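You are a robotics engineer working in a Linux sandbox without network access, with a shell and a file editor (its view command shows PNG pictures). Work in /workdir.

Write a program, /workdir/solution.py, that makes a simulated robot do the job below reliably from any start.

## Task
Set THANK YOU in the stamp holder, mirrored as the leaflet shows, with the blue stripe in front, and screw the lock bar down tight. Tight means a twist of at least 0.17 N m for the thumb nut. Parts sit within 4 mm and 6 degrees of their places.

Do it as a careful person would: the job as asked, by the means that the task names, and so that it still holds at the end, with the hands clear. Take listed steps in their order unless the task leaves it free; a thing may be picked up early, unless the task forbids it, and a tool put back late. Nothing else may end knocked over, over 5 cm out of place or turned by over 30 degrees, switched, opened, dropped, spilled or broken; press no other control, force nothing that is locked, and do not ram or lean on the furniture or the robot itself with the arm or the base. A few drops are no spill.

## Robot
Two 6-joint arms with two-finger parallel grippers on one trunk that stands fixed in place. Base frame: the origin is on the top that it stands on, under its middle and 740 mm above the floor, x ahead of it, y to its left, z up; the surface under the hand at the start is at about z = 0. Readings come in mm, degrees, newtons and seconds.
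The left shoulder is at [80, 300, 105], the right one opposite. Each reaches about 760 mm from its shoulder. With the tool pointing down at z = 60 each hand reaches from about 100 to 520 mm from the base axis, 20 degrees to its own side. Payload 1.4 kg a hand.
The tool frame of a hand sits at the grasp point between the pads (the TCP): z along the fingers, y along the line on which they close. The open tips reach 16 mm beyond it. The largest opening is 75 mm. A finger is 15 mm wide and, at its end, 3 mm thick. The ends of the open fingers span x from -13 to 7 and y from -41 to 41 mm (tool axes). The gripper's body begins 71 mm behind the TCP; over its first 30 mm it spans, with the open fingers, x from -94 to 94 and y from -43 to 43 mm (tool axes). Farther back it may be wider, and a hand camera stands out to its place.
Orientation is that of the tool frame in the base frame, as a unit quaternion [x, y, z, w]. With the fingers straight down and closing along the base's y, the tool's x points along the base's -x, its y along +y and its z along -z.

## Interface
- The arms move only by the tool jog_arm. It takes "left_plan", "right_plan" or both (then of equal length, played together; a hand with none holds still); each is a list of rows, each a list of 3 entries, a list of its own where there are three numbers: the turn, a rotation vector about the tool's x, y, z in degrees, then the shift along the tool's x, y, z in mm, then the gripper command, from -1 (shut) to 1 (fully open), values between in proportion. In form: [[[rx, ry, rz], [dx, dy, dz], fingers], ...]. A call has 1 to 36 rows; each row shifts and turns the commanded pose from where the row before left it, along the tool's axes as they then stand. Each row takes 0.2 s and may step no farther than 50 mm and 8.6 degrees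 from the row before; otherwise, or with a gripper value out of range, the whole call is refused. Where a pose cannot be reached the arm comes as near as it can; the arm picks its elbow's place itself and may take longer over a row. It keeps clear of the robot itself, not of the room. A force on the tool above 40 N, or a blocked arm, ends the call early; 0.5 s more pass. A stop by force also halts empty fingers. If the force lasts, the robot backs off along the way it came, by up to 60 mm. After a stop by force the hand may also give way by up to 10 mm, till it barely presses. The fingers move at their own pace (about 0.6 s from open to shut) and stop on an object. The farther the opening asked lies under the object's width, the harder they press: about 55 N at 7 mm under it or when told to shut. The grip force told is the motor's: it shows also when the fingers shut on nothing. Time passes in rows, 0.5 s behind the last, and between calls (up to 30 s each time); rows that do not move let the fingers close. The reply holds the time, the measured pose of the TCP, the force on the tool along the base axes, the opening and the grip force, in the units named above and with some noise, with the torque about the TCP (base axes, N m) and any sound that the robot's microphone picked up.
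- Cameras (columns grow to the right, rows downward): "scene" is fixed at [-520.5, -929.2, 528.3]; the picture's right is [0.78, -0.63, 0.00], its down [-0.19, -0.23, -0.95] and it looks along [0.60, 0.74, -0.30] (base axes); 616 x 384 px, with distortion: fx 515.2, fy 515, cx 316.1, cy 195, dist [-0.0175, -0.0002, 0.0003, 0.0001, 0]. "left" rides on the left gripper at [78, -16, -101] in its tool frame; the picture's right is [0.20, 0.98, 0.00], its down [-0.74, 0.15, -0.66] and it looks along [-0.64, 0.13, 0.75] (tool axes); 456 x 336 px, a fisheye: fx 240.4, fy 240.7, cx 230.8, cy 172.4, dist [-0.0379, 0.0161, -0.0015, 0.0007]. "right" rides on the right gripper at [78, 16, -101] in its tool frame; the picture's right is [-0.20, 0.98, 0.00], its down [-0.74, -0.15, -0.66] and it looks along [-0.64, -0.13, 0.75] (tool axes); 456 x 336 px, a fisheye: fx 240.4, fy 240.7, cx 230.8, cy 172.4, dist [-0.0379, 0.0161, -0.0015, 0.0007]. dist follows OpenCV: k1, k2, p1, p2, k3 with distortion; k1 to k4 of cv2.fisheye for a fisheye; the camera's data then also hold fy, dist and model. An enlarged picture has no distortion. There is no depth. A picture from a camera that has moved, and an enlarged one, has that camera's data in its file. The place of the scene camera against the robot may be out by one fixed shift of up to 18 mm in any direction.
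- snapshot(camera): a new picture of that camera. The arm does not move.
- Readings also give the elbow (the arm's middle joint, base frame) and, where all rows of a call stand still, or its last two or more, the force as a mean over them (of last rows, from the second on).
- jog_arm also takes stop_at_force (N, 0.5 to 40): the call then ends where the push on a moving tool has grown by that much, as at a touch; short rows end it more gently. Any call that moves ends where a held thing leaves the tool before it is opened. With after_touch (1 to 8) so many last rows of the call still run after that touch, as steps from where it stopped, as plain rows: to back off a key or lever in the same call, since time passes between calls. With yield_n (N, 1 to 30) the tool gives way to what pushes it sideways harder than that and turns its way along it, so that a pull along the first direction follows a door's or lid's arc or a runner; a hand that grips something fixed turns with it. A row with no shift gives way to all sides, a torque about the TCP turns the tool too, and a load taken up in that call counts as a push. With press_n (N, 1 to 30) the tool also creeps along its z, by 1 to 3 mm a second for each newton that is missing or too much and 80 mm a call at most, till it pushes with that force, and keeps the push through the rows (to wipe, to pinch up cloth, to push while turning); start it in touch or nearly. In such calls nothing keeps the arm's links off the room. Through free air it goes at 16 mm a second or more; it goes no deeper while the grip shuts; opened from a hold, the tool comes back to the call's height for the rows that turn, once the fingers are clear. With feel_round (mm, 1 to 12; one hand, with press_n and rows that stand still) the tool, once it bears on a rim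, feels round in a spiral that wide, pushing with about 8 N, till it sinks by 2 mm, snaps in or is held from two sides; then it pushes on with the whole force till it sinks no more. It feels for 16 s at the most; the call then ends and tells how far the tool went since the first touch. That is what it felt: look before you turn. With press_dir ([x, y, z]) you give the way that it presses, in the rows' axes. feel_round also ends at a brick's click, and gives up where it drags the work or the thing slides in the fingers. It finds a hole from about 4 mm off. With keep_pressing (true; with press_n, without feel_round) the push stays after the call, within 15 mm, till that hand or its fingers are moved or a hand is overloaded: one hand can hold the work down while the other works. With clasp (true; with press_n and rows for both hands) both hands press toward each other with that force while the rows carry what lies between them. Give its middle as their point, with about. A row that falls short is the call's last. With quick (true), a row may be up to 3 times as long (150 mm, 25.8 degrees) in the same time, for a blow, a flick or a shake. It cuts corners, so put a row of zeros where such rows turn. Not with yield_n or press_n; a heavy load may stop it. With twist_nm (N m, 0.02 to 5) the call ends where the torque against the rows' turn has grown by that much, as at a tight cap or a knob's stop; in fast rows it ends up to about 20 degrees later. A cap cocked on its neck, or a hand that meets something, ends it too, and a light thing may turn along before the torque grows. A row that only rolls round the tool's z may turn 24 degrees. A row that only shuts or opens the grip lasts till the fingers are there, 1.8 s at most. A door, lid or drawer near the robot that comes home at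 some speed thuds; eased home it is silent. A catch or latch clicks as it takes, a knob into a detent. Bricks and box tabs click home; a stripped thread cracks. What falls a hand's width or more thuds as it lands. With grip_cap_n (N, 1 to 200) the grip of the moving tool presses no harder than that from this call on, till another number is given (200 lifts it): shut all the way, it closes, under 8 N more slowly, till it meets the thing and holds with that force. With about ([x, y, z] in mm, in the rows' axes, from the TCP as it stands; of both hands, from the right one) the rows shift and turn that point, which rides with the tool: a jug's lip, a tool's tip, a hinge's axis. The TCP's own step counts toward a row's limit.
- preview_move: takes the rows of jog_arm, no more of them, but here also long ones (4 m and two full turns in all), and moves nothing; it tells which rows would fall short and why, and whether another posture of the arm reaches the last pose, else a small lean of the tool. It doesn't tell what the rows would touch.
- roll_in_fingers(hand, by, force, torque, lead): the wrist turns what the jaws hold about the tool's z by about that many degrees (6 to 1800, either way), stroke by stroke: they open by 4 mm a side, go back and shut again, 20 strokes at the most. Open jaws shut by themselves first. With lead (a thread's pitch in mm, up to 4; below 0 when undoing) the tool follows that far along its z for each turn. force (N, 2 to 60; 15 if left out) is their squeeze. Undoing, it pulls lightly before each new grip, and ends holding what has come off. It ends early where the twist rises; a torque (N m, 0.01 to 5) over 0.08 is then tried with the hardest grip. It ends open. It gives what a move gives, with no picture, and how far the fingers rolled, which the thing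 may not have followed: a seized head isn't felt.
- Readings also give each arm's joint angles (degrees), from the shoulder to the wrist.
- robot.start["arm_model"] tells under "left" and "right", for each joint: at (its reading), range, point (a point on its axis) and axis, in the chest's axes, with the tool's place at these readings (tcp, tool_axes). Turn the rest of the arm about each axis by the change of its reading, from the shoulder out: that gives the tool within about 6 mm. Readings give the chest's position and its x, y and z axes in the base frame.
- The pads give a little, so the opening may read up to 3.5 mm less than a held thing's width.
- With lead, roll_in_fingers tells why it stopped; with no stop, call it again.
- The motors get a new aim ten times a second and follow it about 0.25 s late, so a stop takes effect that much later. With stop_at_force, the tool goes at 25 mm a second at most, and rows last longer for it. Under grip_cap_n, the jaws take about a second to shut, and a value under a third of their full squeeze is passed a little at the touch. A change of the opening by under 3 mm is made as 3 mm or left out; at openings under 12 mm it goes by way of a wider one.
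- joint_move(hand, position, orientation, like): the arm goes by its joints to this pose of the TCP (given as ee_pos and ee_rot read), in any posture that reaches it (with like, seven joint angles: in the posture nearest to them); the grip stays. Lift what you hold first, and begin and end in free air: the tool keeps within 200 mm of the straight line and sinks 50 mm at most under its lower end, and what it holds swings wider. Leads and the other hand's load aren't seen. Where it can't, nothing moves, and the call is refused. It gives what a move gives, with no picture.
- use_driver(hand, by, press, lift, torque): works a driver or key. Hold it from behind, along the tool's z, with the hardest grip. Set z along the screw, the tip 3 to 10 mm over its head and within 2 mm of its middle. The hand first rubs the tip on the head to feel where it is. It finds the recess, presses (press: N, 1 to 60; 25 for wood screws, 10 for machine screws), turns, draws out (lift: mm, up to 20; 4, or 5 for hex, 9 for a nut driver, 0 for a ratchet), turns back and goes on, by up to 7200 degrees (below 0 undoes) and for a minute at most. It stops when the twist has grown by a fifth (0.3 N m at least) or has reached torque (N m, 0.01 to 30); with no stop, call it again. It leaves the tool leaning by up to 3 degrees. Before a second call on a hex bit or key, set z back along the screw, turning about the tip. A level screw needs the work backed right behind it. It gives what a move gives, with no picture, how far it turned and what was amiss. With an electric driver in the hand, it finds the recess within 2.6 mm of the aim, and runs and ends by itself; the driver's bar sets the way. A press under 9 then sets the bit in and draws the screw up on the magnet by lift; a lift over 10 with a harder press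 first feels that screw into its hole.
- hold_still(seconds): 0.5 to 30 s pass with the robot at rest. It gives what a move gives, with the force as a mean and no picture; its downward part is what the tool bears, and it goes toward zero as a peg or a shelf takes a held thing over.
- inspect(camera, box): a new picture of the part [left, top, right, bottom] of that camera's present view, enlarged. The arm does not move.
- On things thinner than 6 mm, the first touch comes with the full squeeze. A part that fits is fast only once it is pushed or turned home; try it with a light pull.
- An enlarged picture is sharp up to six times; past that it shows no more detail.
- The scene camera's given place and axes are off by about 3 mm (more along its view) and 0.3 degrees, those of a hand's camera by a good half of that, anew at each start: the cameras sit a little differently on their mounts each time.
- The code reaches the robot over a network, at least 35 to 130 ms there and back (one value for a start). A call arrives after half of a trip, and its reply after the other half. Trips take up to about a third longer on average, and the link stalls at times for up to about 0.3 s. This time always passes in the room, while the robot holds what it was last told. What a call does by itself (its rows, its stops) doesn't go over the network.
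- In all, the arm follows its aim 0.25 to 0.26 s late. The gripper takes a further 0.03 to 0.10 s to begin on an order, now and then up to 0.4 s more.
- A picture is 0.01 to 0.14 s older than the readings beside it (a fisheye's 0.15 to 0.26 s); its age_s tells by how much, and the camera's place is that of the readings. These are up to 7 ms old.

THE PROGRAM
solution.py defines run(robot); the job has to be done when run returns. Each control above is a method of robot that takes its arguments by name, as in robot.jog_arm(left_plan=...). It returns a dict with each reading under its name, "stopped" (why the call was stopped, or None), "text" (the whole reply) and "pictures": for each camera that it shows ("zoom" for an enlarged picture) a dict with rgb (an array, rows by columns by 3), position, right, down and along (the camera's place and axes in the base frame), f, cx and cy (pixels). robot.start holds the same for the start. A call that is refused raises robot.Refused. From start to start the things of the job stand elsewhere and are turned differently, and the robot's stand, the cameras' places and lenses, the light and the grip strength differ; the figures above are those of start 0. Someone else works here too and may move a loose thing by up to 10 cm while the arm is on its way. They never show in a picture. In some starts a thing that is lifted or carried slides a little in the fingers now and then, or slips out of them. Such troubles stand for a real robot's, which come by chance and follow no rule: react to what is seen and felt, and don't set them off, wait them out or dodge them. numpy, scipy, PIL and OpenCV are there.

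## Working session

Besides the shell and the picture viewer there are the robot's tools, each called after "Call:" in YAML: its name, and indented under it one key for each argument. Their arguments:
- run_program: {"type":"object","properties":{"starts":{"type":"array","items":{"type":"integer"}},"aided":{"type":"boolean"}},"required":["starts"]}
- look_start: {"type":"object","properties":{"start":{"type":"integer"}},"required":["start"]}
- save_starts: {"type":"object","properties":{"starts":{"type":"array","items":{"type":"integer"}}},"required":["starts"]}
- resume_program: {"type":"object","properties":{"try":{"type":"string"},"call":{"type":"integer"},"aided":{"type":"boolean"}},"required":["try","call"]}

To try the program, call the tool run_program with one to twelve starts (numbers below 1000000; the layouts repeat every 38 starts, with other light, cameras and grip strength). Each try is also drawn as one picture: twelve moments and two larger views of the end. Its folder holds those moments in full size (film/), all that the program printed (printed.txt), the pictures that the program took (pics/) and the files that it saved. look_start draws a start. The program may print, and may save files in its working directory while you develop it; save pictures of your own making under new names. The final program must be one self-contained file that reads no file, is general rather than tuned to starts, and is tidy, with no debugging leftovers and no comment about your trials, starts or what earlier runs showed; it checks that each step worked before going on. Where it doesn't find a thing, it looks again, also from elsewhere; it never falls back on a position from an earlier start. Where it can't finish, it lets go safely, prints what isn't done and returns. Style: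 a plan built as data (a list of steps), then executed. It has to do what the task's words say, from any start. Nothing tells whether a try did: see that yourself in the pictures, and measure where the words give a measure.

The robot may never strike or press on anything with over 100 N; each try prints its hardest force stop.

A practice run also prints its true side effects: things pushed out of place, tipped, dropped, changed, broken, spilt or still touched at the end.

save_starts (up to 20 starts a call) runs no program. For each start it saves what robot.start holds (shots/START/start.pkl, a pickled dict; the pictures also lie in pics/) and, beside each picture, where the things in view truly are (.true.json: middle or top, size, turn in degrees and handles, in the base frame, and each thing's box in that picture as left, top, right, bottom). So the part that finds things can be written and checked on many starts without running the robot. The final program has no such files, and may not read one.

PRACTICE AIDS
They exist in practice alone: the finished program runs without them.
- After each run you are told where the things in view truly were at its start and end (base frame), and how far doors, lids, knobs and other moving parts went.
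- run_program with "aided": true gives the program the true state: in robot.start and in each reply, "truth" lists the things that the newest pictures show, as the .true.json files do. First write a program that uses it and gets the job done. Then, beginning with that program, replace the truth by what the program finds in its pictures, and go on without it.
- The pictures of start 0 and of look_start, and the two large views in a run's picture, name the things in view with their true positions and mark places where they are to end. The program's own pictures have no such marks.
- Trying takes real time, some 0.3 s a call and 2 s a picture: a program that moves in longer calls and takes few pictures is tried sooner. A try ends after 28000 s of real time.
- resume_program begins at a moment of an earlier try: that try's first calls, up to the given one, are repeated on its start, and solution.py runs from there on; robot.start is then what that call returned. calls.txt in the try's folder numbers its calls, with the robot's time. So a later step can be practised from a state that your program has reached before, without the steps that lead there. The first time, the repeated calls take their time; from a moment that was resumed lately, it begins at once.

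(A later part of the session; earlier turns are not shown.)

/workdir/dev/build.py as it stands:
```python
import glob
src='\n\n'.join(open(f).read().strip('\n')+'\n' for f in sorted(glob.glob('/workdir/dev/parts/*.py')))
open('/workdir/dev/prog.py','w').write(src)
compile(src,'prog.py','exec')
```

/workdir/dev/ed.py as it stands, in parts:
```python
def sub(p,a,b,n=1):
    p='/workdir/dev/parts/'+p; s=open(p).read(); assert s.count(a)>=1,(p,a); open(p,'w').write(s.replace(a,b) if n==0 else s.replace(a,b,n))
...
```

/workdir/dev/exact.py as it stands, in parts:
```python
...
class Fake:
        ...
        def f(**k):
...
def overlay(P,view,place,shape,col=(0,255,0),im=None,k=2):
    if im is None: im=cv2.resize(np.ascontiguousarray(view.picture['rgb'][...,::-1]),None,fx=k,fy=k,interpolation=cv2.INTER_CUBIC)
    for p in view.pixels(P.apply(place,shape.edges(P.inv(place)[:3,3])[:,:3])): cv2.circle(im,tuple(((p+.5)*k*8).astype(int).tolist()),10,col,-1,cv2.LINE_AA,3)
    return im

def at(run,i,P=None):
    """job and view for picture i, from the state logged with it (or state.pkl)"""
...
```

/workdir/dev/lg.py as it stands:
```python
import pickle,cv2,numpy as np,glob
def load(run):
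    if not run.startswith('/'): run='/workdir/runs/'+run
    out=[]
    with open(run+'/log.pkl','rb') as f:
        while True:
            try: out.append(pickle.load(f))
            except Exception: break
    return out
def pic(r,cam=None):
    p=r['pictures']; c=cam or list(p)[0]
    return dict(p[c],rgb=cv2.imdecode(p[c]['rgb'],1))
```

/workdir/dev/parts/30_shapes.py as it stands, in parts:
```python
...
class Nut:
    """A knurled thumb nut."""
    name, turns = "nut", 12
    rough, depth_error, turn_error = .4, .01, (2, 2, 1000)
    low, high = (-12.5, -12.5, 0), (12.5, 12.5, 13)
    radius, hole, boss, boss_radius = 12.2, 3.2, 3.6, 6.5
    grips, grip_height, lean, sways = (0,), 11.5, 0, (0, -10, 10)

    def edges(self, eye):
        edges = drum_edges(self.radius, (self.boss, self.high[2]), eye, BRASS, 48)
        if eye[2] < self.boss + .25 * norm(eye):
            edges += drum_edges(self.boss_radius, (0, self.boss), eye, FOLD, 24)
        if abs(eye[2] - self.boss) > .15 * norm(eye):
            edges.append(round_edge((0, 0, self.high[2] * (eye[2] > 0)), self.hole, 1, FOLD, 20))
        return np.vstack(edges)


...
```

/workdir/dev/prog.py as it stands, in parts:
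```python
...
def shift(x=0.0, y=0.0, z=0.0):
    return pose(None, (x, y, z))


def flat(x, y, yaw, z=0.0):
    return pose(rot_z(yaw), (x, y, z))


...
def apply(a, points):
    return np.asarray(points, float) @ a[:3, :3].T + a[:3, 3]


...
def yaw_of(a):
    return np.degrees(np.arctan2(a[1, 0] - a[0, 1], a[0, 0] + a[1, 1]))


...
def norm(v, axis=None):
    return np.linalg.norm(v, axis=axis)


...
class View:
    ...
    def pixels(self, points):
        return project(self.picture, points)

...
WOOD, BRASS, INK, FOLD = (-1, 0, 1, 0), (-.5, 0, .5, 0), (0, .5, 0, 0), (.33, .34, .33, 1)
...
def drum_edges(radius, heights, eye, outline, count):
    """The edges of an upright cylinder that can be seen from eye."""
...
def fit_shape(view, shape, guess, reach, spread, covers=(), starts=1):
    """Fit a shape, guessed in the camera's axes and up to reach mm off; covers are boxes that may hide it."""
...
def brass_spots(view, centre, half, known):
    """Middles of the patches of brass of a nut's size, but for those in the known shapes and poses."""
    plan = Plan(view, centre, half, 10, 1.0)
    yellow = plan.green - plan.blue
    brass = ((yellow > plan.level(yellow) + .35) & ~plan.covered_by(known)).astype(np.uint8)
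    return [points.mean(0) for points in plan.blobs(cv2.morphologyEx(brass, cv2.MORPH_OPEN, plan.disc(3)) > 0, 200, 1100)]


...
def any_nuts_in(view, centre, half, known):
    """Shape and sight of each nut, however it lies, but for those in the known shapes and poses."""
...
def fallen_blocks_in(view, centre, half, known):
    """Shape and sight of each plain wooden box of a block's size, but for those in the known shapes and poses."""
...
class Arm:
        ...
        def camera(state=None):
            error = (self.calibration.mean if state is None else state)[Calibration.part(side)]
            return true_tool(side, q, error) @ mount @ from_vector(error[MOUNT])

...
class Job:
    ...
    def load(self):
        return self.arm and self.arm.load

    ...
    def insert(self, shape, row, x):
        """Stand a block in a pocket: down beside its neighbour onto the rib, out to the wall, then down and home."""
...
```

```bash
cd /workdir; sed -n 301,600p dev/parts/85_job.py; cat dev/parts/90_run.py
```

```text
        def round_rib(yaw, lift=0.0):
            return self.holder @ tool_down(0, 0, FLOOR + 7 + lift, yaw) @ PAD

        for _ in range(5):
            missing = wrap(FRONT_YAW - yaw_of(self.holder))
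            if abs(missing) < self.leeway:
                return
            if not self.make_room():
                raise Trouble("there is no room to turn it")
            arm, start, end = self.best_stroke(round_rib, [(abs(missing) - abs(wrap(missing - turn)), start, start + turn)
                                                           for start in (0, 180) for turn in range(-220, 221, 10)])
            arm.opening = 2 * POCKET_INNER + 20
            self.travel(arm, arm.joints_near(round_rib(start, CLEAR - FLOOR)))
            self.check_holder(arm)
            arm.ease(round_rib(start, 16), round_rib(start, 15), round_rib(start), step=4)
            if abs(arm.miss(round_rib(start))[3:]).max() > 4:
                raise Trouble("the fingers did not get round its rib")
            arm.grip(0, grip_cap_n=200)
            if not -4 < arm.width - 2 * POCKET_INNER < 1.5:
                raise Trouble("the grip missed its rib")
            held, self.leeway = inv(arm.tool) @ self.holder, 12
            try:
                arm.follow([arm.joints_for(round_rib(yaw)) for yaw in np.linspace(start, end, 40)[1:]], .4)
            finally:
                self.calibration.reset_holder(arm.tool @ held)
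            self.let_go(7)
            self.check_holder(arm, reach=10)
        raise Trouble("it does not turn")

    # Fitting the parts

    def carrying(self, goal):
        """The pose of the tool that has the load at this place in the holder."""
        return self.holder @ goal @ inv(self.load.held)

    def height(self):
        return self.load.place[2, 3]

    def aim(self):
        """Look at the load and at the holder under it."""
        load = self.load
        known = load.look()
        slid = to_vector(inv(load.taken) @ load.held)
        slid[3:] += np.cross(np.radians(slid[:3]), (0, 0, load.shape.grip_height))
        if not known or norm(slid[:3]) > 14 or norm(slid[3:]) > 6:
            raise Trouble("it has shifted in the fingers")
        self.check_holder(load.arm, [box(load.shape.low, load.shape.high, load.place)])

    def row_of(self, row):
        return [thing for thing in self.table.fitted if thing.place[1, 3] * row > 0]

    def confirm(self, blocks):
        """Look from one place after another till these blocks were seen to sit in their pockets; gives those that do not."""
        for arm in self.cameras(self.holder[:2, 3]):
            self.eyes.see_holder(arm)
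            seen = self.eyes.see_blocks(arm, blocks)
            blocks = [block for block in blocks if block not in seen]
            if not blocks:
                break
        return blocks

    def insert(self, shape, row, x):
        """Stand a block in a pocket: down beside its neighbour onto the rib, out to the wall, then down and home."""
        middle = row * POCKET_MIDDLE
        neighbour = min(self.row_of(row), key=lambda other: abs(other.place[0, 3] - x), default=None)
        away = np.sign(x - neighbour.place[0, 3]) if neighbour else -1
        high = away * max(away * x, away * neighbour.place[0, 3] + 24) if neighbour else min(x, LAST_LANE)
        low = np.clip(high, -LAST_LANE, LAST_LANE)
        self.fetch(shape, [shift(x, middle, FLOOR)], shift(high - x, -2.5 * row, 43), away)
        arm = self.arm

        def at(along, outward, z):
            return self.carrying(shift(along, middle + row * outward, z))

        self.travel(arm, arm.joints_near(at(high, -2.5, CLEAR)))
        for _ in range(3):
            self.aim()
            arm.ease(at(high, -2.5, 51), step=4, fading=3)
            self.aim()
            arm.ease(at(high, -2.5, 48), at(high, -2.5, 27), fading=2)
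            if self.height() < 33:
                arm.ease(at(low, -2.5, 26), at(low, -2.5, 25), at(low, -2.5, 16), at(low, 3, 16), at(low, 3, 9), at(x + 1.5, 1.5, 9))
            for along, outward in ((0, 5), (1.5, 7), (-1.5, 7)):
                if FLOOR + 2 < self.height() < WALL_TOP - 2:
                    arm.ease(at(low + along, outward, self.height()), at(low + along, outward - 1, 9), at(x + 1.5, 1.5, 9))
            if self.height() < FLOOR + 3:
                self.table.fitted.append(Thing(shape, shift((inv(self.holder) @ self.load.place)[0, 3], middle, FLOOR)))
                return self.let_go(6.5)
            arm.ease(at(low, -1, 30), at(high, -1, 55), step=4, fading=2)
        raise Trouble("it does not go in")

    def set_block(self, name, row, x):
        if not self.table.fitted_at(BLOCKS[name], x):
            self.insert(BLOCKS[name], row, x)
        block = self.table.fitted[-1]
        if self.confirm([block]):
            self.table.fitted.remove(block)
            raise Trouble("it does not sit in its pocket")

    def check_rows(self):
        for row in (FRONT, BACK):
            amiss = self.confirm(self.row_of(row))
            if amiss:
                raise Trouble(" and ".join(block.shape.name for block in amiss) + " not seen in place")

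    def rub(self, tool_at, has_sunk):
        """Move the tool round in ever wider rings till what it presses on has sunk."""
        for radius in (1.5, 3, 4.5):
            if not has_sunk():
                self.arm.ease(*[tool_at(*rot_z(angle)[:2, 0] * radius) for angle in range(0, 361, 45)], step=1.6, fading=2)

    def thread_on(self, goal, tolerance, sight):
        """Bring the hole or holes of the load over the studs, and feel them onto them; sight takes the aim."""
        arm, load = self.arm, self.load

        def over(height, x=0.0, y=0.0):
            return shift(x, y, STUD_TOP + height - goal[2, 3]) @ goal

        def has_sunk():
            return self.height() < STUD_TOP - 3.3

        self.travel(arm, arm.joints_near(self.carrying(over(CLEAR - STUD_TOP))))
        for _ in range(4):
            sight()
            arm.ease(self.carrying(over(8)), self.carrying(over(7)), self.carrying(over(3)), step=4)
            arm.settle(self.holder @ over(3), load.held, tolerance, 2)
            arm.ease(self.carrying(over(-6)), step=1.5, fading=3)
            self.rub(lambda x, y: self.carrying(over(-6, x, y)), has_sunk)
            arm.ease(self.carrying(over(-10)), step=2, fading=4)
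            if has_sunk():
                load.look()
                foot = apply(inv(self.holder @ goal) @ load.place, corners(load.shape.low, load.shape.high)[::2])
                if foot[:, 2].max() + goal[2, 3] < STUD_TOP - 1 and norm(foot.mean(0)[:2]) < 4.5:
                    return
            arm.ease(shift(z=STUD_TOP + 6 - self.height()) @ arm.tool, self.carrying(over(20)), step=3, fading=1)
        raise Trouble("it does not go on")

    def set_bar(self):
        if not self.table.fitted_at(BAR, 0):
            goal = self.fetch(BAR, [shift(z=STUD_TOP - 6)], shift(z=26))
            self.thread_on(goal, np.array([2, 1, .35, 1, 1, 1.5]), self.aim)
            self.table.fitted.append(Thing(BAR, shift(z=RIB_TOP)))
            self.let_go(2)

    def come_over_rib(self, x, opening):
        """Bring the fingers over this point of the rib, closing across it; gives the arm, and its pose for a height of the tips."""
        def tool_at(yaw, tips=RIB_TOP + 6):
            return self.holder @ tool_down(x, 0, tips + TIP, yaw)

        arm, yaw, _ = self.best_stroke(tool_at, [(1, yaw, yaw) for yaw in (0, 180)])
        arm.opening = opening
        self.travel(arm, arm.joints_near(tool_at(yaw, CLEAR)))
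        self.check_holder(arm)
        return arm, functools.partial(tool_at, yaw)

    def bar_is_down(self):
        """Feel with the shut fingers whether the bar lies on the rib."""
        top = RIB_TOP + BAR.high[2]
        arm, tips_at = self.come_over_rib(0, 0)
        arm.ease(tips_at(52), tips_at(51), tips_at(top - 8), step=4, fading=4)
        height = arm.tool[2, 3] - TIP
        arm.ease(tips_at(54), step=6, fading=1)
        return height < top + 2.3

    def work_down(self, x):
        """Take the bar by one end and rub it down its stud."""
        arm, tips_at = self.come_over_rib(x, 2 * BAR.high[1] + 14)
        arm.ease(tips_at(47), tips_at(46), tips_at(WALL_TOP + 2), step=4)
        if abs(arm.miss(tips_at(WALL_TOP + 2))[3:]).max() > 4:
            raise Trouble("the fingers did not get round it")
        arm.grip(0, grip_cap_n=200)
        start = arm.tool[2, 3]
        self.rub(lambda dx, dy: shift(dx, dy) @ tips_at(RIB_TOP + 1), lambda: arm.tool[2, 3] < start - 3)
        self.let_go(5)

    def seat_bar(self):
        """The bar may hang on a stud's step or a wall's edge; then work its ends down in turn."""
        for x in (STUD_X + 3, -STUD_X - 3):
            if self.bar_is_down():
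                return
            self.work_down(x)
        if not self.bar_is_down():
            raise Trouble("it does not go down")

    def set_nut(self, x):
        place = shift(x, 0, THREAD_TOP)

        def sight():
            self.arm.follow([self.arm.joints_near(self.carrying(shift(z=CLEAR - THREAD_TOP) @ goal) @ shift(x=-9))])
            self.aim()
            self.eyes.see_part(self.arm, STUD, shift(x, 0, STUD_TOP), [box(NUT.low, NUT.high, self.load.place)])

        if not self.table.fitted_at(NUT, x):
            goal = self.fetch(NUT, [place @ flat(0, 0, yaw) for yaw in (0, -25, 25)], shift(z=26))
            self.thread_on(goal, np.array([2, 2, 8, .7, .7, 1.2]), sight)
            self.table.fitted.append(Thing(NUT, place))
            self.let_go(5)
        if not any(self.eyes.see_part(arm, NUT, place) for arm in self.cameras(apply(self.holder, (x, 0, 0))[:2])):
            self.table.fitted.pop()
            raise Trouble("it does not sit on its stud")

    # Screwing down

    def round_stud(self, nut, yaw, lift=0.0):
        """The pose of the tool that has the pads round a nut; yaw counts from the holder's rib."""
        return self.holder @ nut.place @ tool_down(0, 0, NUT.grip_height + lift, yaw) @ PAD

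    def twist(self, arm, nut, start, end):
        """Turn a nut clockwise from one yaw of the hand to another; gives the torque that the hand then bears."""
        yaws = np.linspace(start, end, int((start - end) / 8) + 2)
        arm.drag([arm.joints_for(self.round_stud(nut, yaw)) for yaw in yaws[1:]])
        nut.place[2, 3] = max(nut.place[2, 3] - (start - end) / 360 * PITCH, NUT_SEAT)
        return arm.reply[arm.name + "_ft_torque"][2]

    def regrip(self, arm, nut, yaw, look):
        """Open the fingers, lift them clear, turn the hand back to yaw and take hold of the nut again."""
        if arm is not self.arm or apart(arm.tool, self.round_stud(nut, yaw)) > 12 or arm.opening > 0:
            arm.opening = 2 * NUT.radius + 8
            self.travel(arm, arm.joints_near(self.round_stud(nut, yaw, 30)))
            self.eyes.see_holder(arm)
            look = True
        else:
            arm.grip(2 * NUT.radius + 8)
            now = yaw + wrap(yaw_of(arm.tool @ inv(self.round_stud(nut, yaw))) + 135) - 135
            arm.follow([arm.joints_near(self.round_stud(nut, now, 15))], .4)
            arm.follow([arm.joints_near(self.round_stud(nut, turn, 15)) for turn in np.linspace(now, yaw, 8)], 1)
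        if look and not self.eyes.see_part(arm, NUT, nut.place):
            self.check_holder(arm)
        arm.ease(self.round_stud(nut, yaw, 11), self.round_stud(nut, yaw, 10), self.round_stud(nut, yaw), step=4, fading=5)
        if abs(arm.miss(self.round_stud(nut, yaw))[3:]).max() > 4:
            raise Trouble("the fingers did not get round the nut")
        arm.grip(0, grip_cap_n=200)
        if not -4 < arm.width - 2 * NUT.radius < 1.5:
            raise Trouble("the grip missed the nut")

    def tighten(self, x):
        """Screw a nut down stroke by stroke, till two grips in a row have met the torque."""
        nut = self.table.fitted_at(NUT, x)

        def aslant(yaw):
            return max(abs(wrap(yaw, 180)) - 25, 0)

        arm, start, end = self.best_stroke(functools.partial(self.round_stud, nut), [
            (span - 1.5 * (aslant(start) + aslant(start - span)), start, start - span)
            for start in range(0, 360, 10) for span in range(60, 240, 10)])
        was_tight = False
        for stroke in range(int(12 * 360 / (start - end))):
            self.regrip(arm, nut, start, stroke % 2 == 0)
            yaw, torque = start, RUBBING if was_tight else 0
            while yaw > end and torque < TIGHT:
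                step = 7 if torque >= RUBBING else 24 if nut.place[2, 3] < NUT_SEAT + 2 else 80
                torque = self.twist(arm, nut, yaw, max(yaw - step, end))
                yaw -= step
            if torque >= TIGHT and was_tight and start - yaw < 90:
                return self.let_go(4)
            was_tight = torque >= TIGHT
        raise Trouble("it does not get tight")

    # Ending well

    def recover(self):
        """Get the working hand free and clear, setting down what it holds."""
        arm = self.arm
        if arm is None:
            return
        arm.read(self.robot.hold_still(seconds=.5))
        if self.load and not self.load.is_there():
            self.left_at, arm.load = self.load.place[:2, 3], None
        if self.load:
            self.planner.avoid(arm, arm.tool, 1.5)
            self.set_down(self.planner.spot_for(self.load))
        elif arm.opening == 0:
            self.let_go(4)
        self.rise(arm)
        if self.holder_lost:
            self.seek_holder()

    def finish(self):
        self.holder_lost = False
        self.recover()
        self.use(None)
# ---------------------------------------------------------------- the plan

PLAN = [
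    ("raise the arms", Job.unfold),
    ("find the parts", Job.survey),
    ("measure the arms against the holder", Job.calibrate),
    ("turn the blue stripe to the front", Job.face_front),
    ("set T", Job.set_block, "T", BACK, 41.1),
    ("set H", Job.set_block, "H", BACK, 21.1),
    ("set A", Job.set_block, "A", BACK, 1.1),
    ("set N", Job.set_block, "N", BACK, -18.9),
    ("set K", Job.set_block, "K", BACK, -38.9),
    ("set Y", Job.set_block, "Y", FRONT, 16.0),
    ("set O", Job.set_block, "O", FRONT, -4.0),
    ("set U", Job.set_block, "U", FRONT, -24.0),
    ("set the right heart", Job.set_block, "heart", FRONT, 41.1),
    ("set the left heart", Job.set_block, "heart", FRONT, -38.9),
    ("check both rows", Job.check_rows),
    ("put the lock bar on", Job.set_bar),
    ("get the lock bar down onto the rib", Job.seat_bar),
    ("put the right nut on", Job.set_nut, STUD_X),
    ("put the left nut on", Job.set_nut, -STUD_X),
    ("tighten the right nut", Job.tighten, STUD_X),
    ("tighten the left nut", Job.tighten, -STUD_X),
    ("take the hands away", Job.finish),
]
DISPENSABLE = (Job.face_front, Job.check_rows, Job.seat_bar)     # the rest is still worth doing without these
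ATTEMPTS = 6


def carry_out(job, title, skill, *arguments):
    """Try a step till it works; tells whether it did."""
    for _ in range(ATTEMPTS):
        try:
            skill(job, *arguments)
            return True
        except (Trouble, job.robot.Refused) as trouble:
            print(f"{title}: {trouble}")
        for _ in range(ATTEMPTS):
            with contextlib.suppress(Trouble, job.robot.Refused):
                job.recover()
                break
    return False


def run(robot):
    job, undone = Job(robot), []
    for title, skill, *arguments in PLAN:
        stuck = any(other not in DISPENSABLE for _, other in undone)
        if stuck and skill is not Job.finish or not carry_out(job, title, skill, *arguments):
            undone.append((title, skill))
    print("Not done: " + "; ".join(title for title, _ in undone) if undone else "THANK YOU is set and the lock bar is tight.")
```

```bash
cd /workdir; cat dev/exact.py dev/x_fall.py dev/hooks.py dev/tracer.py dev/ed.py
```

```text
"""exact replay of a logged run: job,R,P=replay('037_start18',140) stops before call 140 (R.n=139, R.stop=None lets it go on)"""
import sys,glob,io,contextlib,importlib; sys.path[:0]=['/workdir/dev','/workdir/dev/versions']
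from lg import *
np.set_printoptions(precision=2,suppress=True,linewidth=200); cv2.setNumThreads(1)
class Stop(BaseException): pass
class Fake:
    class Refused(Exception): pass
    def __init__(s,run,stop): s.run,s.L,s.stop,s.n,s.clock,s.pics,s.truth=run,load(run),stop,0,0,0,[]; s.files=dict(zip([i for i,l in enumerate(s.L) if i and l[2].get('pictures')],sorted([f for f in glob.glob('/workdir/runs/%s/pics/*.png'%run) if '/000_' not in f],key=lambda f:int(f.split('/')[-1].split('_')[0])))); s.start=s.reply(0); s.off=0
    def reply(s,i):
        r=dict(s.L[i][2])
        if r.get('pictures'):
            ps={}
            for c,p in r['pictures'].items():
                fs=[s.files[i]] if i in s.files else glob.glob('/workdir/runs/%s/pics/000_%s.png'%(s.run,c))
                rgb=cv2.imread(fs[0])[...,::-1].copy() if fs else None; j=cv2.imdecode(p['rgb'],1)
                if rgb is None or rgb.shape!=j.shape or abs(rgb.astype(int)-j).mean()>4: rgb=j; s.lossy=i
                ps[c]=dict(p,rgb=rgb)
            r['pictures']=ps
        return r
    def __getattr__(s,name):
        if name=='lossy': return None
        def f(**k):
            if s.stop and s.n+1>=s.stop: raise Stop()
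            short=lambda n,k:n=='jog_arm' and len(k.get('left_plan') or k.get('right_plan'))==1
            if short(name,k) and not short(*s.L[s.n+1][:2]): return s.last
            if short(*s.L[s.n+1][:2]) and not short(name,k): s.n+=1
            s.n+=1; assert s.L[s.n][0]==name,(s.n,name,s.L[s.n][0])
            if name=='inspect' and k['box']!=s.L[s.n][1]['box']: s.off+=1
            r=s.reply(s.n); s.clock=r.get('clock',s.clock); s.truth=r.get('truth') or []
            if name in('jog_arm','joint_move'): s.last=r
            return r
        return f
def replay(run,stop,version=None,quiet=True,patch=None):
    P=importlib.import_module(version or 'v'+run[:3]); R=Fake(run,stop); J={}
    init=P.Job.__init__
    def init2(j,r): init(j,r); J['j']=j
    P.Job.__init__=init2
    if patch: patch(P,R)
    with contextlib.suppress(Stop), contextlib.redirect_stdout(io.StringIO() if quiet else sys.stdout): P.run(R)
    P.Job.__init__=init; R.stop=None
    return J['j'],R,P
def overlay(P,view,place,shape,col=(0,255,0),im=None,k=2):
    if im is None: im=cv2.resize(np.ascontiguousarray(view.picture['rgb'][...,::-1]),None,fx=k,fy=k,interpolation=cv2.INTER_CUBIC)
    for p in view.pixels(P.apply(place,shape.edges(P.inv(place)[:3,3])[:,:3])): cv2.circle(im,tuple(((p+.5)*k*8).astype(int).tolist()),10,col,-1,cv2.LINE_AA,3)
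    return im

def at(run,i,P=None):
    """job and view for picture i, from the state logged with it (or state.pkl)"""
    P=P or importlib.import_module('prog'); R=Fake(run,None); j=P.Job(R); st=R.L[i][3]; cam=R.L[i][1]['camera']; arm=j.arms[cam=='right']; j.arm=arm
    shapes=dict(P.BLOCKS,bar=P.BAR,nut=P.NUT); shapes['fallen block']=P.FALLEN[0]
    if st:
        j.calibration.mean,j.calibration.cov=st['mean'].copy(),st['cov'].astype(float); arm.aim=st['aim'][cam]
        j.table.fitted=[P.Thing(shapes[n],p) for n,p in st['fitted']]; j.table.loose=[P.Thing(shapes[n],p) for n,p in st['loose'] if n in shapes]
    else: j.calibration.mean,j.calibration.cov,_=pickle.load(open('/workdir/runs/%s/state.pkl'%run,'rb'))
    k=max(k for k in range(i) if cam+'_gripper_width' in R.L[k][2]); moved=j.calibration.moved; j.calibration.moved=lambda *a:None
    arm.read(R.L[k][2]); v=arm.view_of(list(R.reply(i)['pictures'].values())[0]); j.calibration.moved=moved; R.n=i-1
    j.eyes.has_holder=True
    return j,arm,v,R,P
"""dev: lets each block fall once after its first lift, to practise finding and righting it"""
import numpy as np,contextlib,os,re
import prog as P
def script(R):
    job=P.Job(R); done=set(); rng=np.random.default_rng(int(re.search(r'start(\d+)',os.getcwd())[1]))
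    rise=P.Job.rise
    def short(n): return n.lower().replace('letter ','').replace(' block','').split()[-1]
    def show(name):
        print('TRUTH',[(t['name'],np.round(t['centre']),round(t.get('yaw',0)),round(t.get('tilt',0))) for t in R.truth if short(t['name'])==name.lower() and 'centre' in t])
    def rise2(j,arm):
        rise(j,arm)
        if j.load and j.load.shape.name not in done and isinstance(j.load.shape,P.Block):
            done.add(j.load.shape.name); R.J['last']=j.load.shape.name
            t=arm.tool; v=[(0,45,0),(0,-40,0),(42,0,0),(-42,0,0),(25,30,0)][rng.integers(5)]
            with contextlib.suppress(P.Trouble):
                arm.follow([arm.joints_near(P.shift(z=rng.uniform(0,25))@t@P.from_vector(np.r_[v,0,0,0]))])
            print('DROPPING',j.load.shape.name,v,j.load.place[:3,3])
            arm.grip(60); arm.follow([arm.joints_near(P.shift(z=30)@t)]); arm.grip(0)
    P.Job.rise=rise2
    lo=P.Eyes.look_over
    def look_over(e,*a,**k):
        r=lo(e,*a,**k)
        if 'last' in R.J and (job.left_at is not None or any(t.shape in P.FALLEN for t in r) or not r): show(R.J['last'])
        return r
    P.Eyes.look_over=look_over
    for step in P.PLAN[:11]+P.PLAN[-1:]:
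        P.carry_out(job,*step)
    print('finished')
import numpy as np, functools
def install(P,R):
    J={}
    def wrap(cls,name,before=None,after=None):
        f=getattr(cls,name)
        def g(*a,**k):
            if before: before(*a,**k)
            r=f(*a,**k)
            if after: after(r,*a,**k)
            return r
        setattr(cls,name,g)
    say=lambda *a:print('%4d %4.0f'%(R.n,R.clock),*a)
    xyy=lambda p:'(%.0f %.0f %.0f)'%(p[0,3],p[1,3],P.yaw_of(p))
    wrap(P.Job,'__init__',None,lambda r,j,*a:J.update(j=j))
    co=P.carry_out
    def carry_out(job,title,*a):
        say('=====',title); return co(job,title,*a)
    P.carry_out=carry_out
    def tr(name):
        H=[t for t in R.truth if 'holder' in t['name']]
        if not H: return ''
        H=P.flat(*H[0]['centre'][:2],H[0]['yaw'])@P.shift(y=3.5); o=[]
        for t in R.truth:
            if 'yaw' not in t or 'centre' not in t: continue
            n=t['name'].replace('letter ','').replace(' block','').replace('lock ','').replace('thumb ','')
            p=P.inv(H)@P.flat(*t['centre'][:2],t['yaw'],t['centre'][2])
            if n.lower()==name.lower() and abs(p[0,3])<100 and abs(p[1,3])<60: o.append('%s[%.0f %.0f %.0f y%.0f t%.0f]'%(n,*p[:3,3],P.yaw_of(p),t['tilt']))
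        return 'TRUE '+' '.join(o)
    J['tr']=tr
    def surveyed(r,j): say('holder',xyy(j.holder),' '.join('%s%s%.1f'%(t.shape.name,xyy(t.place),t.weight) for t in j.table.loose),'pics',R.pics)
    wrap(P.Job,'survey',None,surveyed)
    def planned(m,pl,thing,*a):
        g=m.grasp; t=g.pose@P.tool_down(0,0,0,0)
        say('move',thing.shape.name,g.arm.name,'turn %.0f lean %.0f'%(P.yaw_of(t),P.tilt_of(t)*np.sign(np.cos(np.radians(P.yaw_of(t)))*g.pose[0,2]+np.sin(np.radians(P.yaw_of(t)))*g.pose[1,2]+1e-9)),'sway %.0f'%P.to_vector(P.inv(g.pose)@g.reach)[0],xyy(m.source),'->',xyy(m.target),'effort %.1f'%m.effort,'last' if m.last else 'DETOUR')
    wrap(P.Planner,'next_move',None,planned); wrap(P.Planner,'aside',None,planned)
    wrap(P.Job,'approach',None,lambda r,j,t,m:r or say('NOT THERE',t.shape.name))
    wrap(P.Job,'take',None,lambda r,j,s,m:say(' took w%.1f'%j.arm.width,P.to_vector(m.grasp.pose@j.load.held)))
    fs=P.fit_shape
    def fit_shape(view,shape,guess,*a,**k):
        s=fs(view,shape,guess,*a,**k); J['fit']=(s,P.to_vector(P.inv(guess)@s.pose)); return s
    P.fit_shape=fit_shape
    last=lambda:'%.2f %.2f s%.1f %s'%(J['fit'][0].score,J['fit'][0].shown,J['fit'][0].surprise,J['fit'][1])
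    wrap(P.Load,'look',None,lambda r,l:say('  load',last(),P.to_vector(P.inv(l.taken)@l.held)))
    wrap(P.Eyes,'see_holder',None,lambda r,*a,**k:say('  holder',last(),'' if r else 'UNSEEN'))
    wrap(P.Eyes,'find_holder',None,lambda r,e,a,*b:r and say('  find_holder',a.name,last(),xyy(e.calibration.holder)))
    wrap(P.Eyes,'measure',None,lambda r,*a,**k:say('  measure',last()))
    def eased(r,arm,*a,**k):
        j=J['j']
        if j.load: say('  at',P.to_vector(P.inv(j.holder)@j.load.place) if P.apart(j.holder,j.load.place)<100 else j.load.place[:3,3])
    wrap(P.Arm,'ease',None,eased)
    wrap(P.Eyes,'see_blocks',None,lambda r,e,a,bs,*c:say(' blocks',' '.join('%s %.1f%s %s'%(b.shape.name,b.place[0,3],'' if b in r else ' UNSEEN',tr(b.shape.name)[5:]) for b in bs)))
    wrap(P.Job,'bar_is_down',None,lambda r,j:say(' bar down',r,tr('bar'))); wrap(P.Job,'work_down',None,lambda r,j,x:say(' worked',x,tr('bar')))
    wrap(P.Job,'rub',None,lambda r,j,*a:say('  rubbed tcp z %.1f'%j.arm.tool[2,3],tr(j.load.shape.name if j.load else 'bar')))
    wrap(P.Eyes,'see_part',None,lambda r,e,a,s,*b:say('  part',type(s).__name__,last(),r,tr('nut')))
    wrap(P.Arm,'passable',None,lambda r,a,p:r==len(p) or say('  blocked',r,len(p)))
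    wrap(P.Job,'best_stroke',None,lambda r,*a:say(' stroke',r[0].name,r[1:]))
    wrap(P.Job,'twist',None,lambda r,j,a,n,*b:say('  twist tz %.2f z %.1f to %d'%(r,n.place[2,3],b[1])))
    wrap(P.Job,'recover',lambda j:say('RECOVER'))
    def fallen(r,v,*a):
        for sh,si in r: say('  fallen',sh.name,'%.0f'%sh.high[2],xyy(P.standing(v.camera(),sh,si)),'%.2f %.2f'%(si.score,si.shown),'z%.1f'%(v.camera()@si.pose)[2,3])
    wrap(P,'fallen_blocks_in',None,fallen); wrap(P,'any_nuts_in',None,lambda r,*a:fallen([f for f in r if f[0] is not P.NUT],*a))
    wrap(P.Job,'search',lambda j,s,p:say('SEARCH',s.name,p))
    wrap(P.Job,'set_down',None,lambda r,j,p:say(' set down',xyy(p),'tilt %.0f'%P.tilt_of(p)))
    wrap(P.Arm,'can_jiggle',None,lambda r,a,t:r or say('  CRAMPED'))
    wrap(P.Arm,'slide',None,lambda r,a,*t,**k:say('  slid',a.miss(t[-1])))
    import pickle
    def dump(r,j): pickle.dump((j.calibration.mean,j.calibration.cov,j.table.chart.heights),open('state.pkl','wb'))
    wrap(P.Job,'calibrate',None,dump)
    R.J=J
    return J
"""dev wrapper: runs prog.run with a trace in out.txt, a picture-free log.pkl"""
import sys,pickle,re,time,contextlib,traceback,functools,resource
import numpy as np, cv2
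cv2.setNumThreads(1)
np.set_printoptions(precision=1,suppress=True,linewidth=200)
class Log:
    def __init__(s,robot):
        s.r=robot; s.start=robot.start; s.Refused=robot.Refused; s.log=[]; s.n=0; s.clock=0; s.pics=0; s.truth=[]; s.f=open('log.pkl','wb'); s.add('start',{},robot.start)
    def add(s,n,k,r):
        r=dict(r)
        if r.get('pictures'): r['pictures']={c:dict(p,rgb=cv2.imencode('.jpg',p['rgb'],[1,97,cv2.IMWRITE_JPEG_SAMPLING_FACTOR,cv2.IMWRITE_JPEG_SAMPLING_FACTOR_444])[1]) for c,p in r['pictures'].items()}
        pickle.dump((n,k,r,s.state() if r.get('pictures') and s.n else None),s.f); s.f.flush()
    def state(s):
        j=s.J['j']; th=lambda ts:[(t.shape.name,t.place.copy()) for t in ts]
        return dict(mean=j.calibration.mean.copy(),cov=j.calibration.cov.astype(np.float32),fitted=th(j.table.fitted),loose=th(j.table.loose),
                    aim={a.name:a.aim for a in j.arms},load=j.load and (j.load.shape.name,j.load.local.copy()))
    def __getattr__(s,n):
        def f(**k):
            try: r=getattr(s.r,n)(**k)
            except s.Refused as e: print('   REFUSED',n,e); raise
            s.n+=1; s.add(n,k,r); s.clock=r.get('clock',s.clock)
            s.truth=r.get('truth') or s.truth
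            if n in('snapshot','inspect'): s.pics+=1
            elif n!='preview_move':
                odd=[l for l in r['text'].split('\n') if l.strip() and not re.match(r'(stops so far|clock|left_|right_|chest|left joints allow|right joints allow)',l) and not re.match(r'(done|ran|moved)\b[^;:]*$',l)]
                if odd: print('   #%d %s:'%(s.n,n),' | '.join(odd)[:300])
            return r
        return f
def traced(P,script=None):
    def run(robot):
        out=sys.stdout
        with open('out.txt','w',buffering=1) as f, contextlib.redirect_stdout(f):
            R=Log(robot); import hooks; hooks.install(P,R)
            try: (script or P.run)(R)
            except Exception: traceback.print_exc(file=f); print('CRASH',file=out)
            print('END clock %.0f calls %d pics %d cpu %.0f mem %d'%(R.clock,R.n,R.pics,time.process_time(),resource.getrusage(0).ru_maxrss//1000))
        print(open('out.txt').read().strip().split('\n')[-2][:100])
    return run
def sub(p,a,b,n=1):
    p='/workdir/dev/parts/'+p; s=open(p).read(); assert s.count(a)>=1,(p,a); open(p,'w').write(s.replace(a,b) if n==0 else s.replace(a,b,n))
def between(p,a,b,new):
    p='/workdir/dev/parts/'+p; s=open(p).read(); i=s.index(a); j=s.index(b,i) if b else len(s); open(p,'w').write(s[:i]+new+s[j:])
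```

```bash
cd /workdir/dev; sed -i "s/shapes\['fallen block'\]=P.FALLEN\[0\]/shapes['fallen block']=P.FALLEN_BLOCKS[0]; shapes['fallen nut']=P.NUT_ON_RIM; shapes['fallen bar']=P.BAR_ON_SIDE/" exact.py
sed -i "s/any(t.shape in P.FALLEN for t in r)/any(isinstance(t.shape,P.Fallen) for t in r)/" x_fall.py
python build.py; cat > /tmp/t1.py <<'E'
import sys,time; sys.path.insert(0,'/workdir/dev')
from exact import *
L=load('037_start26')
idx=[i for i in range(855,len(L)) if L[i][0]=='inspect'][:12]
print(idx)
ims=[]
for i in idx:
    j,arm,v,R,P=at('037_start26',i)
    c=P.apply(v.camera(),(0,0,1)); e=v.camera()[:3,3]; d=c-e; centre=(e+d*(10-e[2])/d[2])[:2]
    t=time.time(); f=P.any_nuts_in(v,centre,75,[])
    print(i,centre,[(s.name,s.high[2],round(si.score,2),round(si.shown,2),np.round((v.camera()@si.pose)[:3,3]),round(P.yaw_of(v.camera()@si.pose))) for s,si in f],'%.1fs'%(time.time()-t))
    im=cv2.resize(np.ascontiguousarray(v.picture['rgb'][...,::-1]),None,fx=1,fy=1)
    for s,si in f: im=overlay(P,v,si.pose,s,im=im,k=1)
    ims.append(cv2.resize(im,(456,456)))
while len(ims)%4: ims.append(ims[0]*0)
cv2.imwrite('/tmp/a.png',np.vstack([np.hstack(ims[k:k+4]) for k in range(0,len(ims),4)]))
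print([ (t['name'],t['centre'],t.get('yaw'),t.get('tilt')) for t in L[idx[0]][2].get('truth',[]) if 'nut' in t['name']])
E
python /tmp/t1.py
```

```text
[856, 867, 868, 874, 879, 885, 892, 893, 896, 899, 900, 901]
856 [ 395.53 -245.41] [('nut', 13, np.float64(0.77), np.float64(1.0), array([ 405., -189.,    1.]), 0)] 0.4s
867 [ 388.86 -279.85] [] 0.0s
868 [ 388.86 -279.85] [] 0.0s
874 [ 516.64 -176.28] [] 0.0s
879 [ 440.22 -264.45] [] 0.0s
885 [ 423.29 -108.23] [] 0.0s
892 [307.95 491.62] [] 0.0s
893 [307.99 491.64] [] 0.0s
896 [369.29 313.76] [] 0.0s
899 [323.48 128.52] [] 0.0s
900 [323.51 128.5 ] [] 0.0s
901 [323.56 128.46] [] 0.0s
[('thumb nut', [278.0, -29.0, 42.0], 115.0, 0), ('thumb nut', [409.0, -189.0, 7.0], -2.0, 0)]
```

View /tmp/a.png

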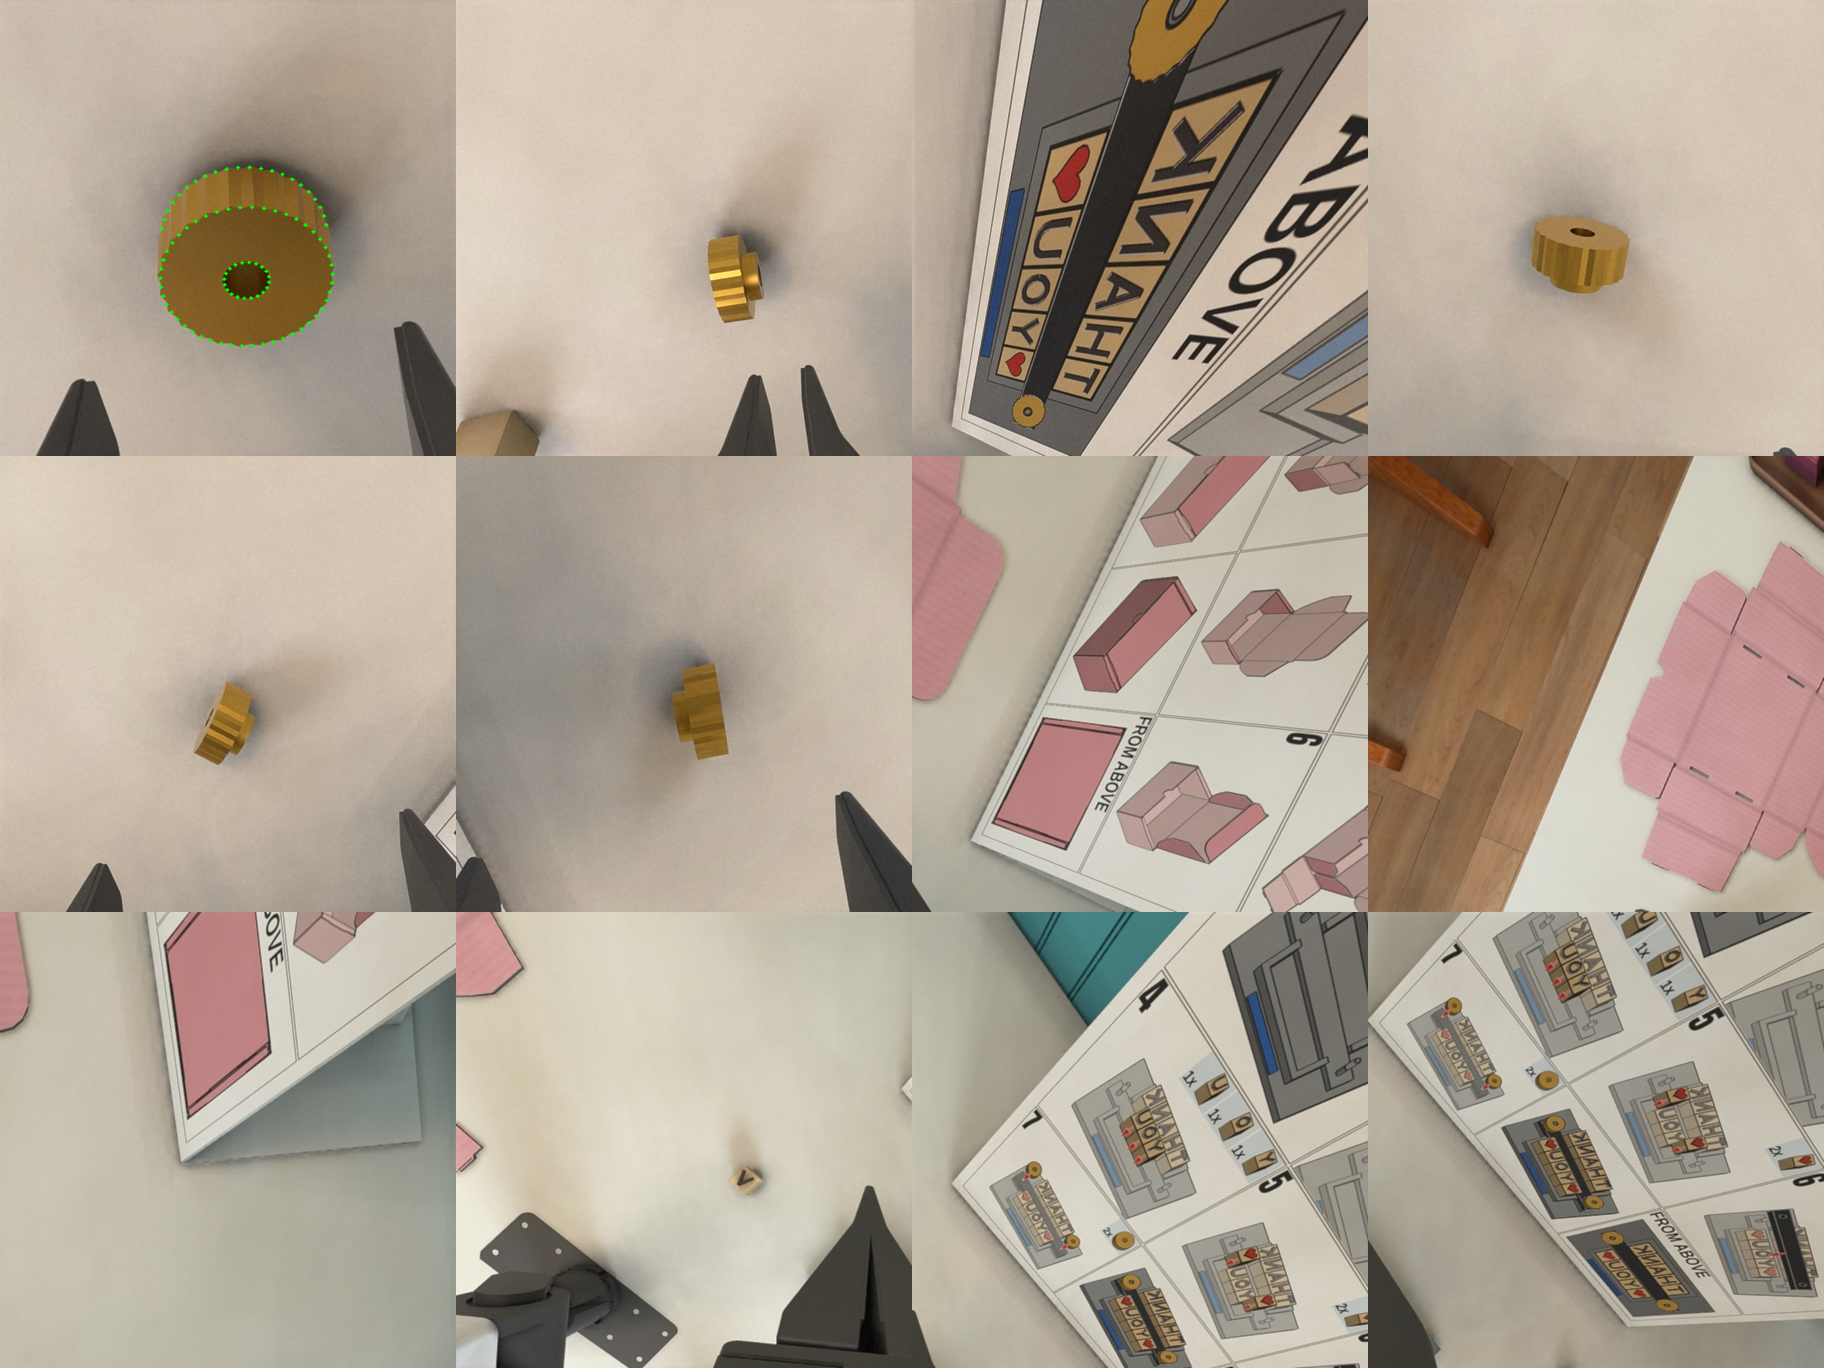

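```bash
cd /workdir/dev; cat > /tmp/t1.py <<'E'
import sys,time; sys.path.insert(0,'/workdir/dev')
from exact import *
ims=[]
for i in [867,874,879,885]:
    j,arm,v,R,P=at('037_start26',i)
    centre=np.array([396.,-188])
    t=time.time(); f=P.any_nuts_in(v,centre,65,[])
    print(i,P.brass_spots(v,centre,65,[]),[(s.name,s.high[2],round(si.score,2),round(si.shown,2),np.round((v.camera()@si.pose)[:3,3]),round(P.yaw_of(v.camera()@si.pose))) for s,si in f],'%.1fs'%(time.time()-t))
    print('   blocks',[(s.name,round(si.score,2)) for s,si in P.fallen_blocks_in(v,centre,65,[(s,si.pose) for s,si in f])])
    im=cv2.resize(np.ascontiguousarray(v.picture['rgb'][...,::-1]),None,fx=2,fy=2)
    for s,si in f: im=overlay(P,v,si.pose,s,im=im,k=2)
    ims.append(im[300:750,300:750])
cv2.imwrite('/tmp/a.png',np.hstack(ims))
E
python /tmp/t1.py
```

```text
867 [array([ 388.78, -190.04])] [] 0.3s
   blocks []
874 [array([ 392.21, -186.86])] [('fallen nut', np.float64(24.7), np.float64(0.61), np.float64(1.0), array([ 388., -187.,   -1.]), 178)] 0.3s
   blocks []
879 [array([ 393.63, -190.51])] [] 0.3s
   blocks []
885 [array([ 392.12, -183.47])] [('fallen nut', np.float64(24.7), np.float64(0.54), np.float64(1.0), array([ 392., -183.,   -3.]), -2)] 0.3s
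   blocks []
```

```bash
cd /workdir/dev; cat > /tmp/t1.py <<'E'
import sys,time; sys.path.insert(0,'/workdir/dev')
from exact import *
ims=[]
for i in [867,874,879,885]:
    j,arm,v,R,P=at('037_start26',i)
    centre=np.array([396.,-188]); tc=P.inv(v.camera())
    spot=P.brass_spots(v,centre,65,[])[0]
    guesses = [(P.NUT_ON_HEAD, P.flat(*spot, 0))] + [(P.NUT_ON_RIM, P.flat(*spot, yaw) @ P.shift(2.5)) for yaw in range(0, 360, 30)]
    fits=[(shape, P.fit_shape(v, shape, tc @ place, 5, (1, 1, 15, 4, 4, 2))) for shape, place in guesses]
    print(i,[(round(si.score,2),round(P.yaw_of(v.camera()@si.pose))) for s,si in fits])
    s,si=max(fits,key=lambda f:f[1].score)
    im=cv2.resize(np.ascontiguousarray(v.picture['rgb'][...,::-1]),None,fx=4,fy=4,interpolation=cv2.INTER_CUBIC)
    im=overlay(P,v,si.pose,s,im=im,k=4); c=(v.pixels(P.apply(si.pose,(0,0,12)))*4).astype(int)
    ims.append(im[c[1]-225:c[1]+225,c[0]-225:c[0]+225])
cv2.imwrite('/tmp/a.png',np.hstack(ims))
print([ (t['name'],t['centre'],t.get('yaw'),t.get('tilt'),t.get('size')) for t in R.L[870][2].get('truth',[]) if 'nut' in t['name']])
E
python /tmp/t1.py
```

```text
867 [(np.float64(0.22), 0), (np.float64(0.36), -3), (np.float64(0.25), 32), (np.float64(0.23), 65), (np.float64(0.27), 79), (np.float64(0.21), 134), (np.float64(0.5), 178), (np.float64(0.5), 178), (np.float64(0.5), 178), (np.float64(0.24), -101), (np.float64(0.23), -101), (np.float64(0.2), -65), (np.float64(0.18), -23)]
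874 [(np.float64(0.18), 0), (np.float64(0.32), -2), (np.float64(0.18), 27), (np.float64(0.14), 63), (np.float64(0.21), 89), (np.float64(0.17), 122), (np.float64(0.23), 160), (np.float64(0.61), 178), (np.float64(0.2), -145), (np.float64(0.15), -127), (np.float64(0.23), -90), (np.float64(0.18), -68), (np.float64(0.15), -24)]
879 [(np.float64(0.23), 0), (np.float64(0.35), -2), (np.float64(0.21), 15), (np.float64(0.19), 56), (np.float64(0.18), 87), (np.float64(0.17), 103), (np.float64(0.21), 158), (np.float64(0.4), 177), (np.float64(0.4), 177), (np.float64(0.16), -137), (np.float64(0.23), -87), (np.float64(0.16), -50), (np.float64(0.23), -20)]
885 [(np.float64(0.16), 0), (np.float64(0.54), -2), (np.float64(0.16), 11), (np.float64(0.18), 75), (np.float64(0.17), 92), (np.float64(0.16), 130), (np.float64(0.47), 177), (np.float64(0.47), 177), (np.float64(0.17), -146), (np.float64(0.13), -122), (np.float64(0.16), -95), (np.float64(0.15), -63), (np.float64(0.52), -2)]
[('thumb nut', [278.0, -29.0, 42.0], 115.0, 0, [25.0, 25.0, 13.0]), ('thumb nut', [396.0, -188.0, 13.0], -92.0, 90, [25.0, 25.0, 13.0])]
```

View /tmp/a.png

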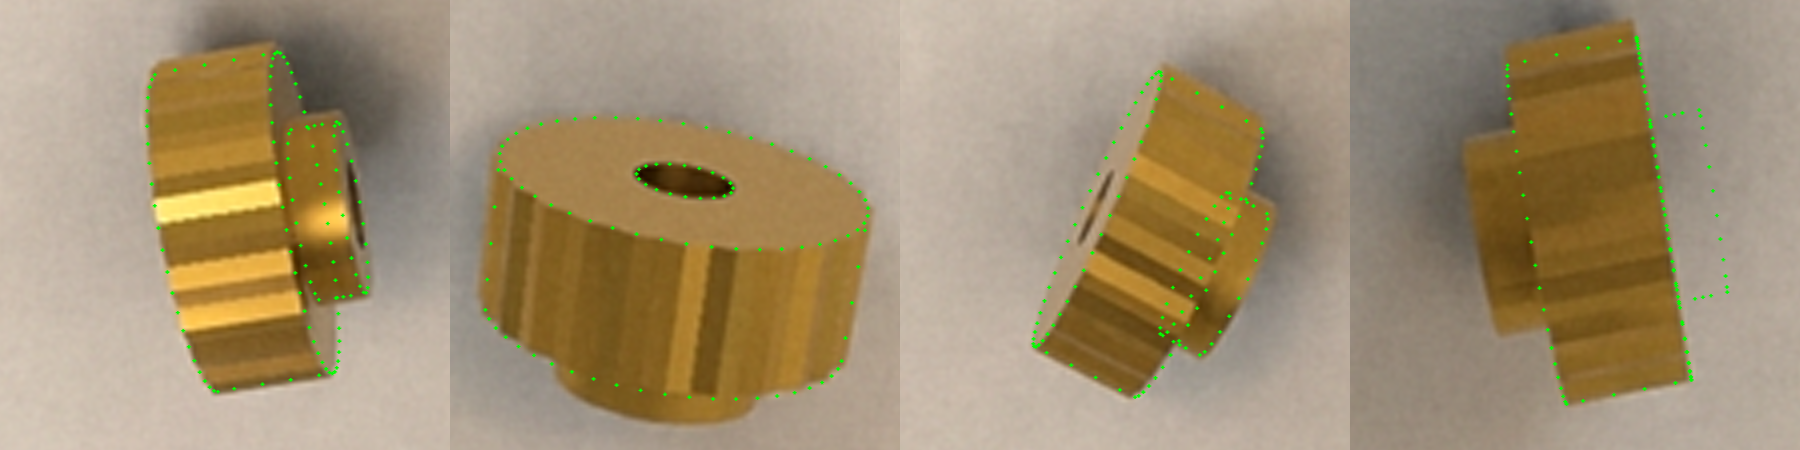

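```bash
cd /workdir/dev; python - <<'E'
from ed import *
sub('30_shapes.py','radius, hole, boss, boss_radius = 12.2, 3.2, 3.6, 6.5','radius, hole, boss, boss_radius = 12.2, 3.2, 3.9, 6.8')
sub('30_shapes.py','''            edges += drum_edges(self.boss_radius, (0, self.boss), eye, FOLD, 24)
''','''            edges += drum_edges(self.boss_radius, (0, self.boss), eye, BRASS if eye[2] > -.5 * norm(eye) else FOLD, 48)[:-1]
''')
E
python build.py; python /tmp/t1.py | sed 's/np.float64//g'
```

```text
867 [((0.23), 0), ((0.39), -2), ((0.25), 31), ((0.24), 65), ((0.25), 83), ((0.19), 114), ((0.15), 130), ((0.49), 178), ((0.24), -149), ((0.23), -129), ((0.25), -92), ((0.22), -73), ((0.26), -5)]
874 [((0.19), 0), ((0.34), -2), ((0.16), 27), ((0.16), 46), ((0.17), 89), ((0.19), 127), ((0.22), 160), ((0.67), 178), ((0.2), -142), ((0.12), -126), ((0.13), -88), ((0.15), -59), ((0.17), -28)]
879 [((0.25), 0), ((0.26), -3), ((0.2), 17), ((0.18), 60), ((0.17), 89), ((0.17), 112), ((0.58), 177), ((0.57), 177), ((0.58), 177), ((0.17), -112), ((0.23), -85), ((0.19), -65), ((0.24), -11)]
885 [((0.19), 0), ((0.29), -2), ((0.29), -2), ((0.13), 55), ((0.2), 88), ((0.17), 116), ((0.65), 178), ((0.65), 178), ((0.15), -150), ((0.13), -133), ((0.13), -92), ((0.16), -63), ((0.39), -2)]
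[('thumb nut', [278.0, -29.0, 42.0], 115.0, 0, [25.0, 25.0, 13.0]), ('thumb nut', [396.0, -188.0, 13.0], -92.0, 90, [25.0, 25.0, 13.0])]
```

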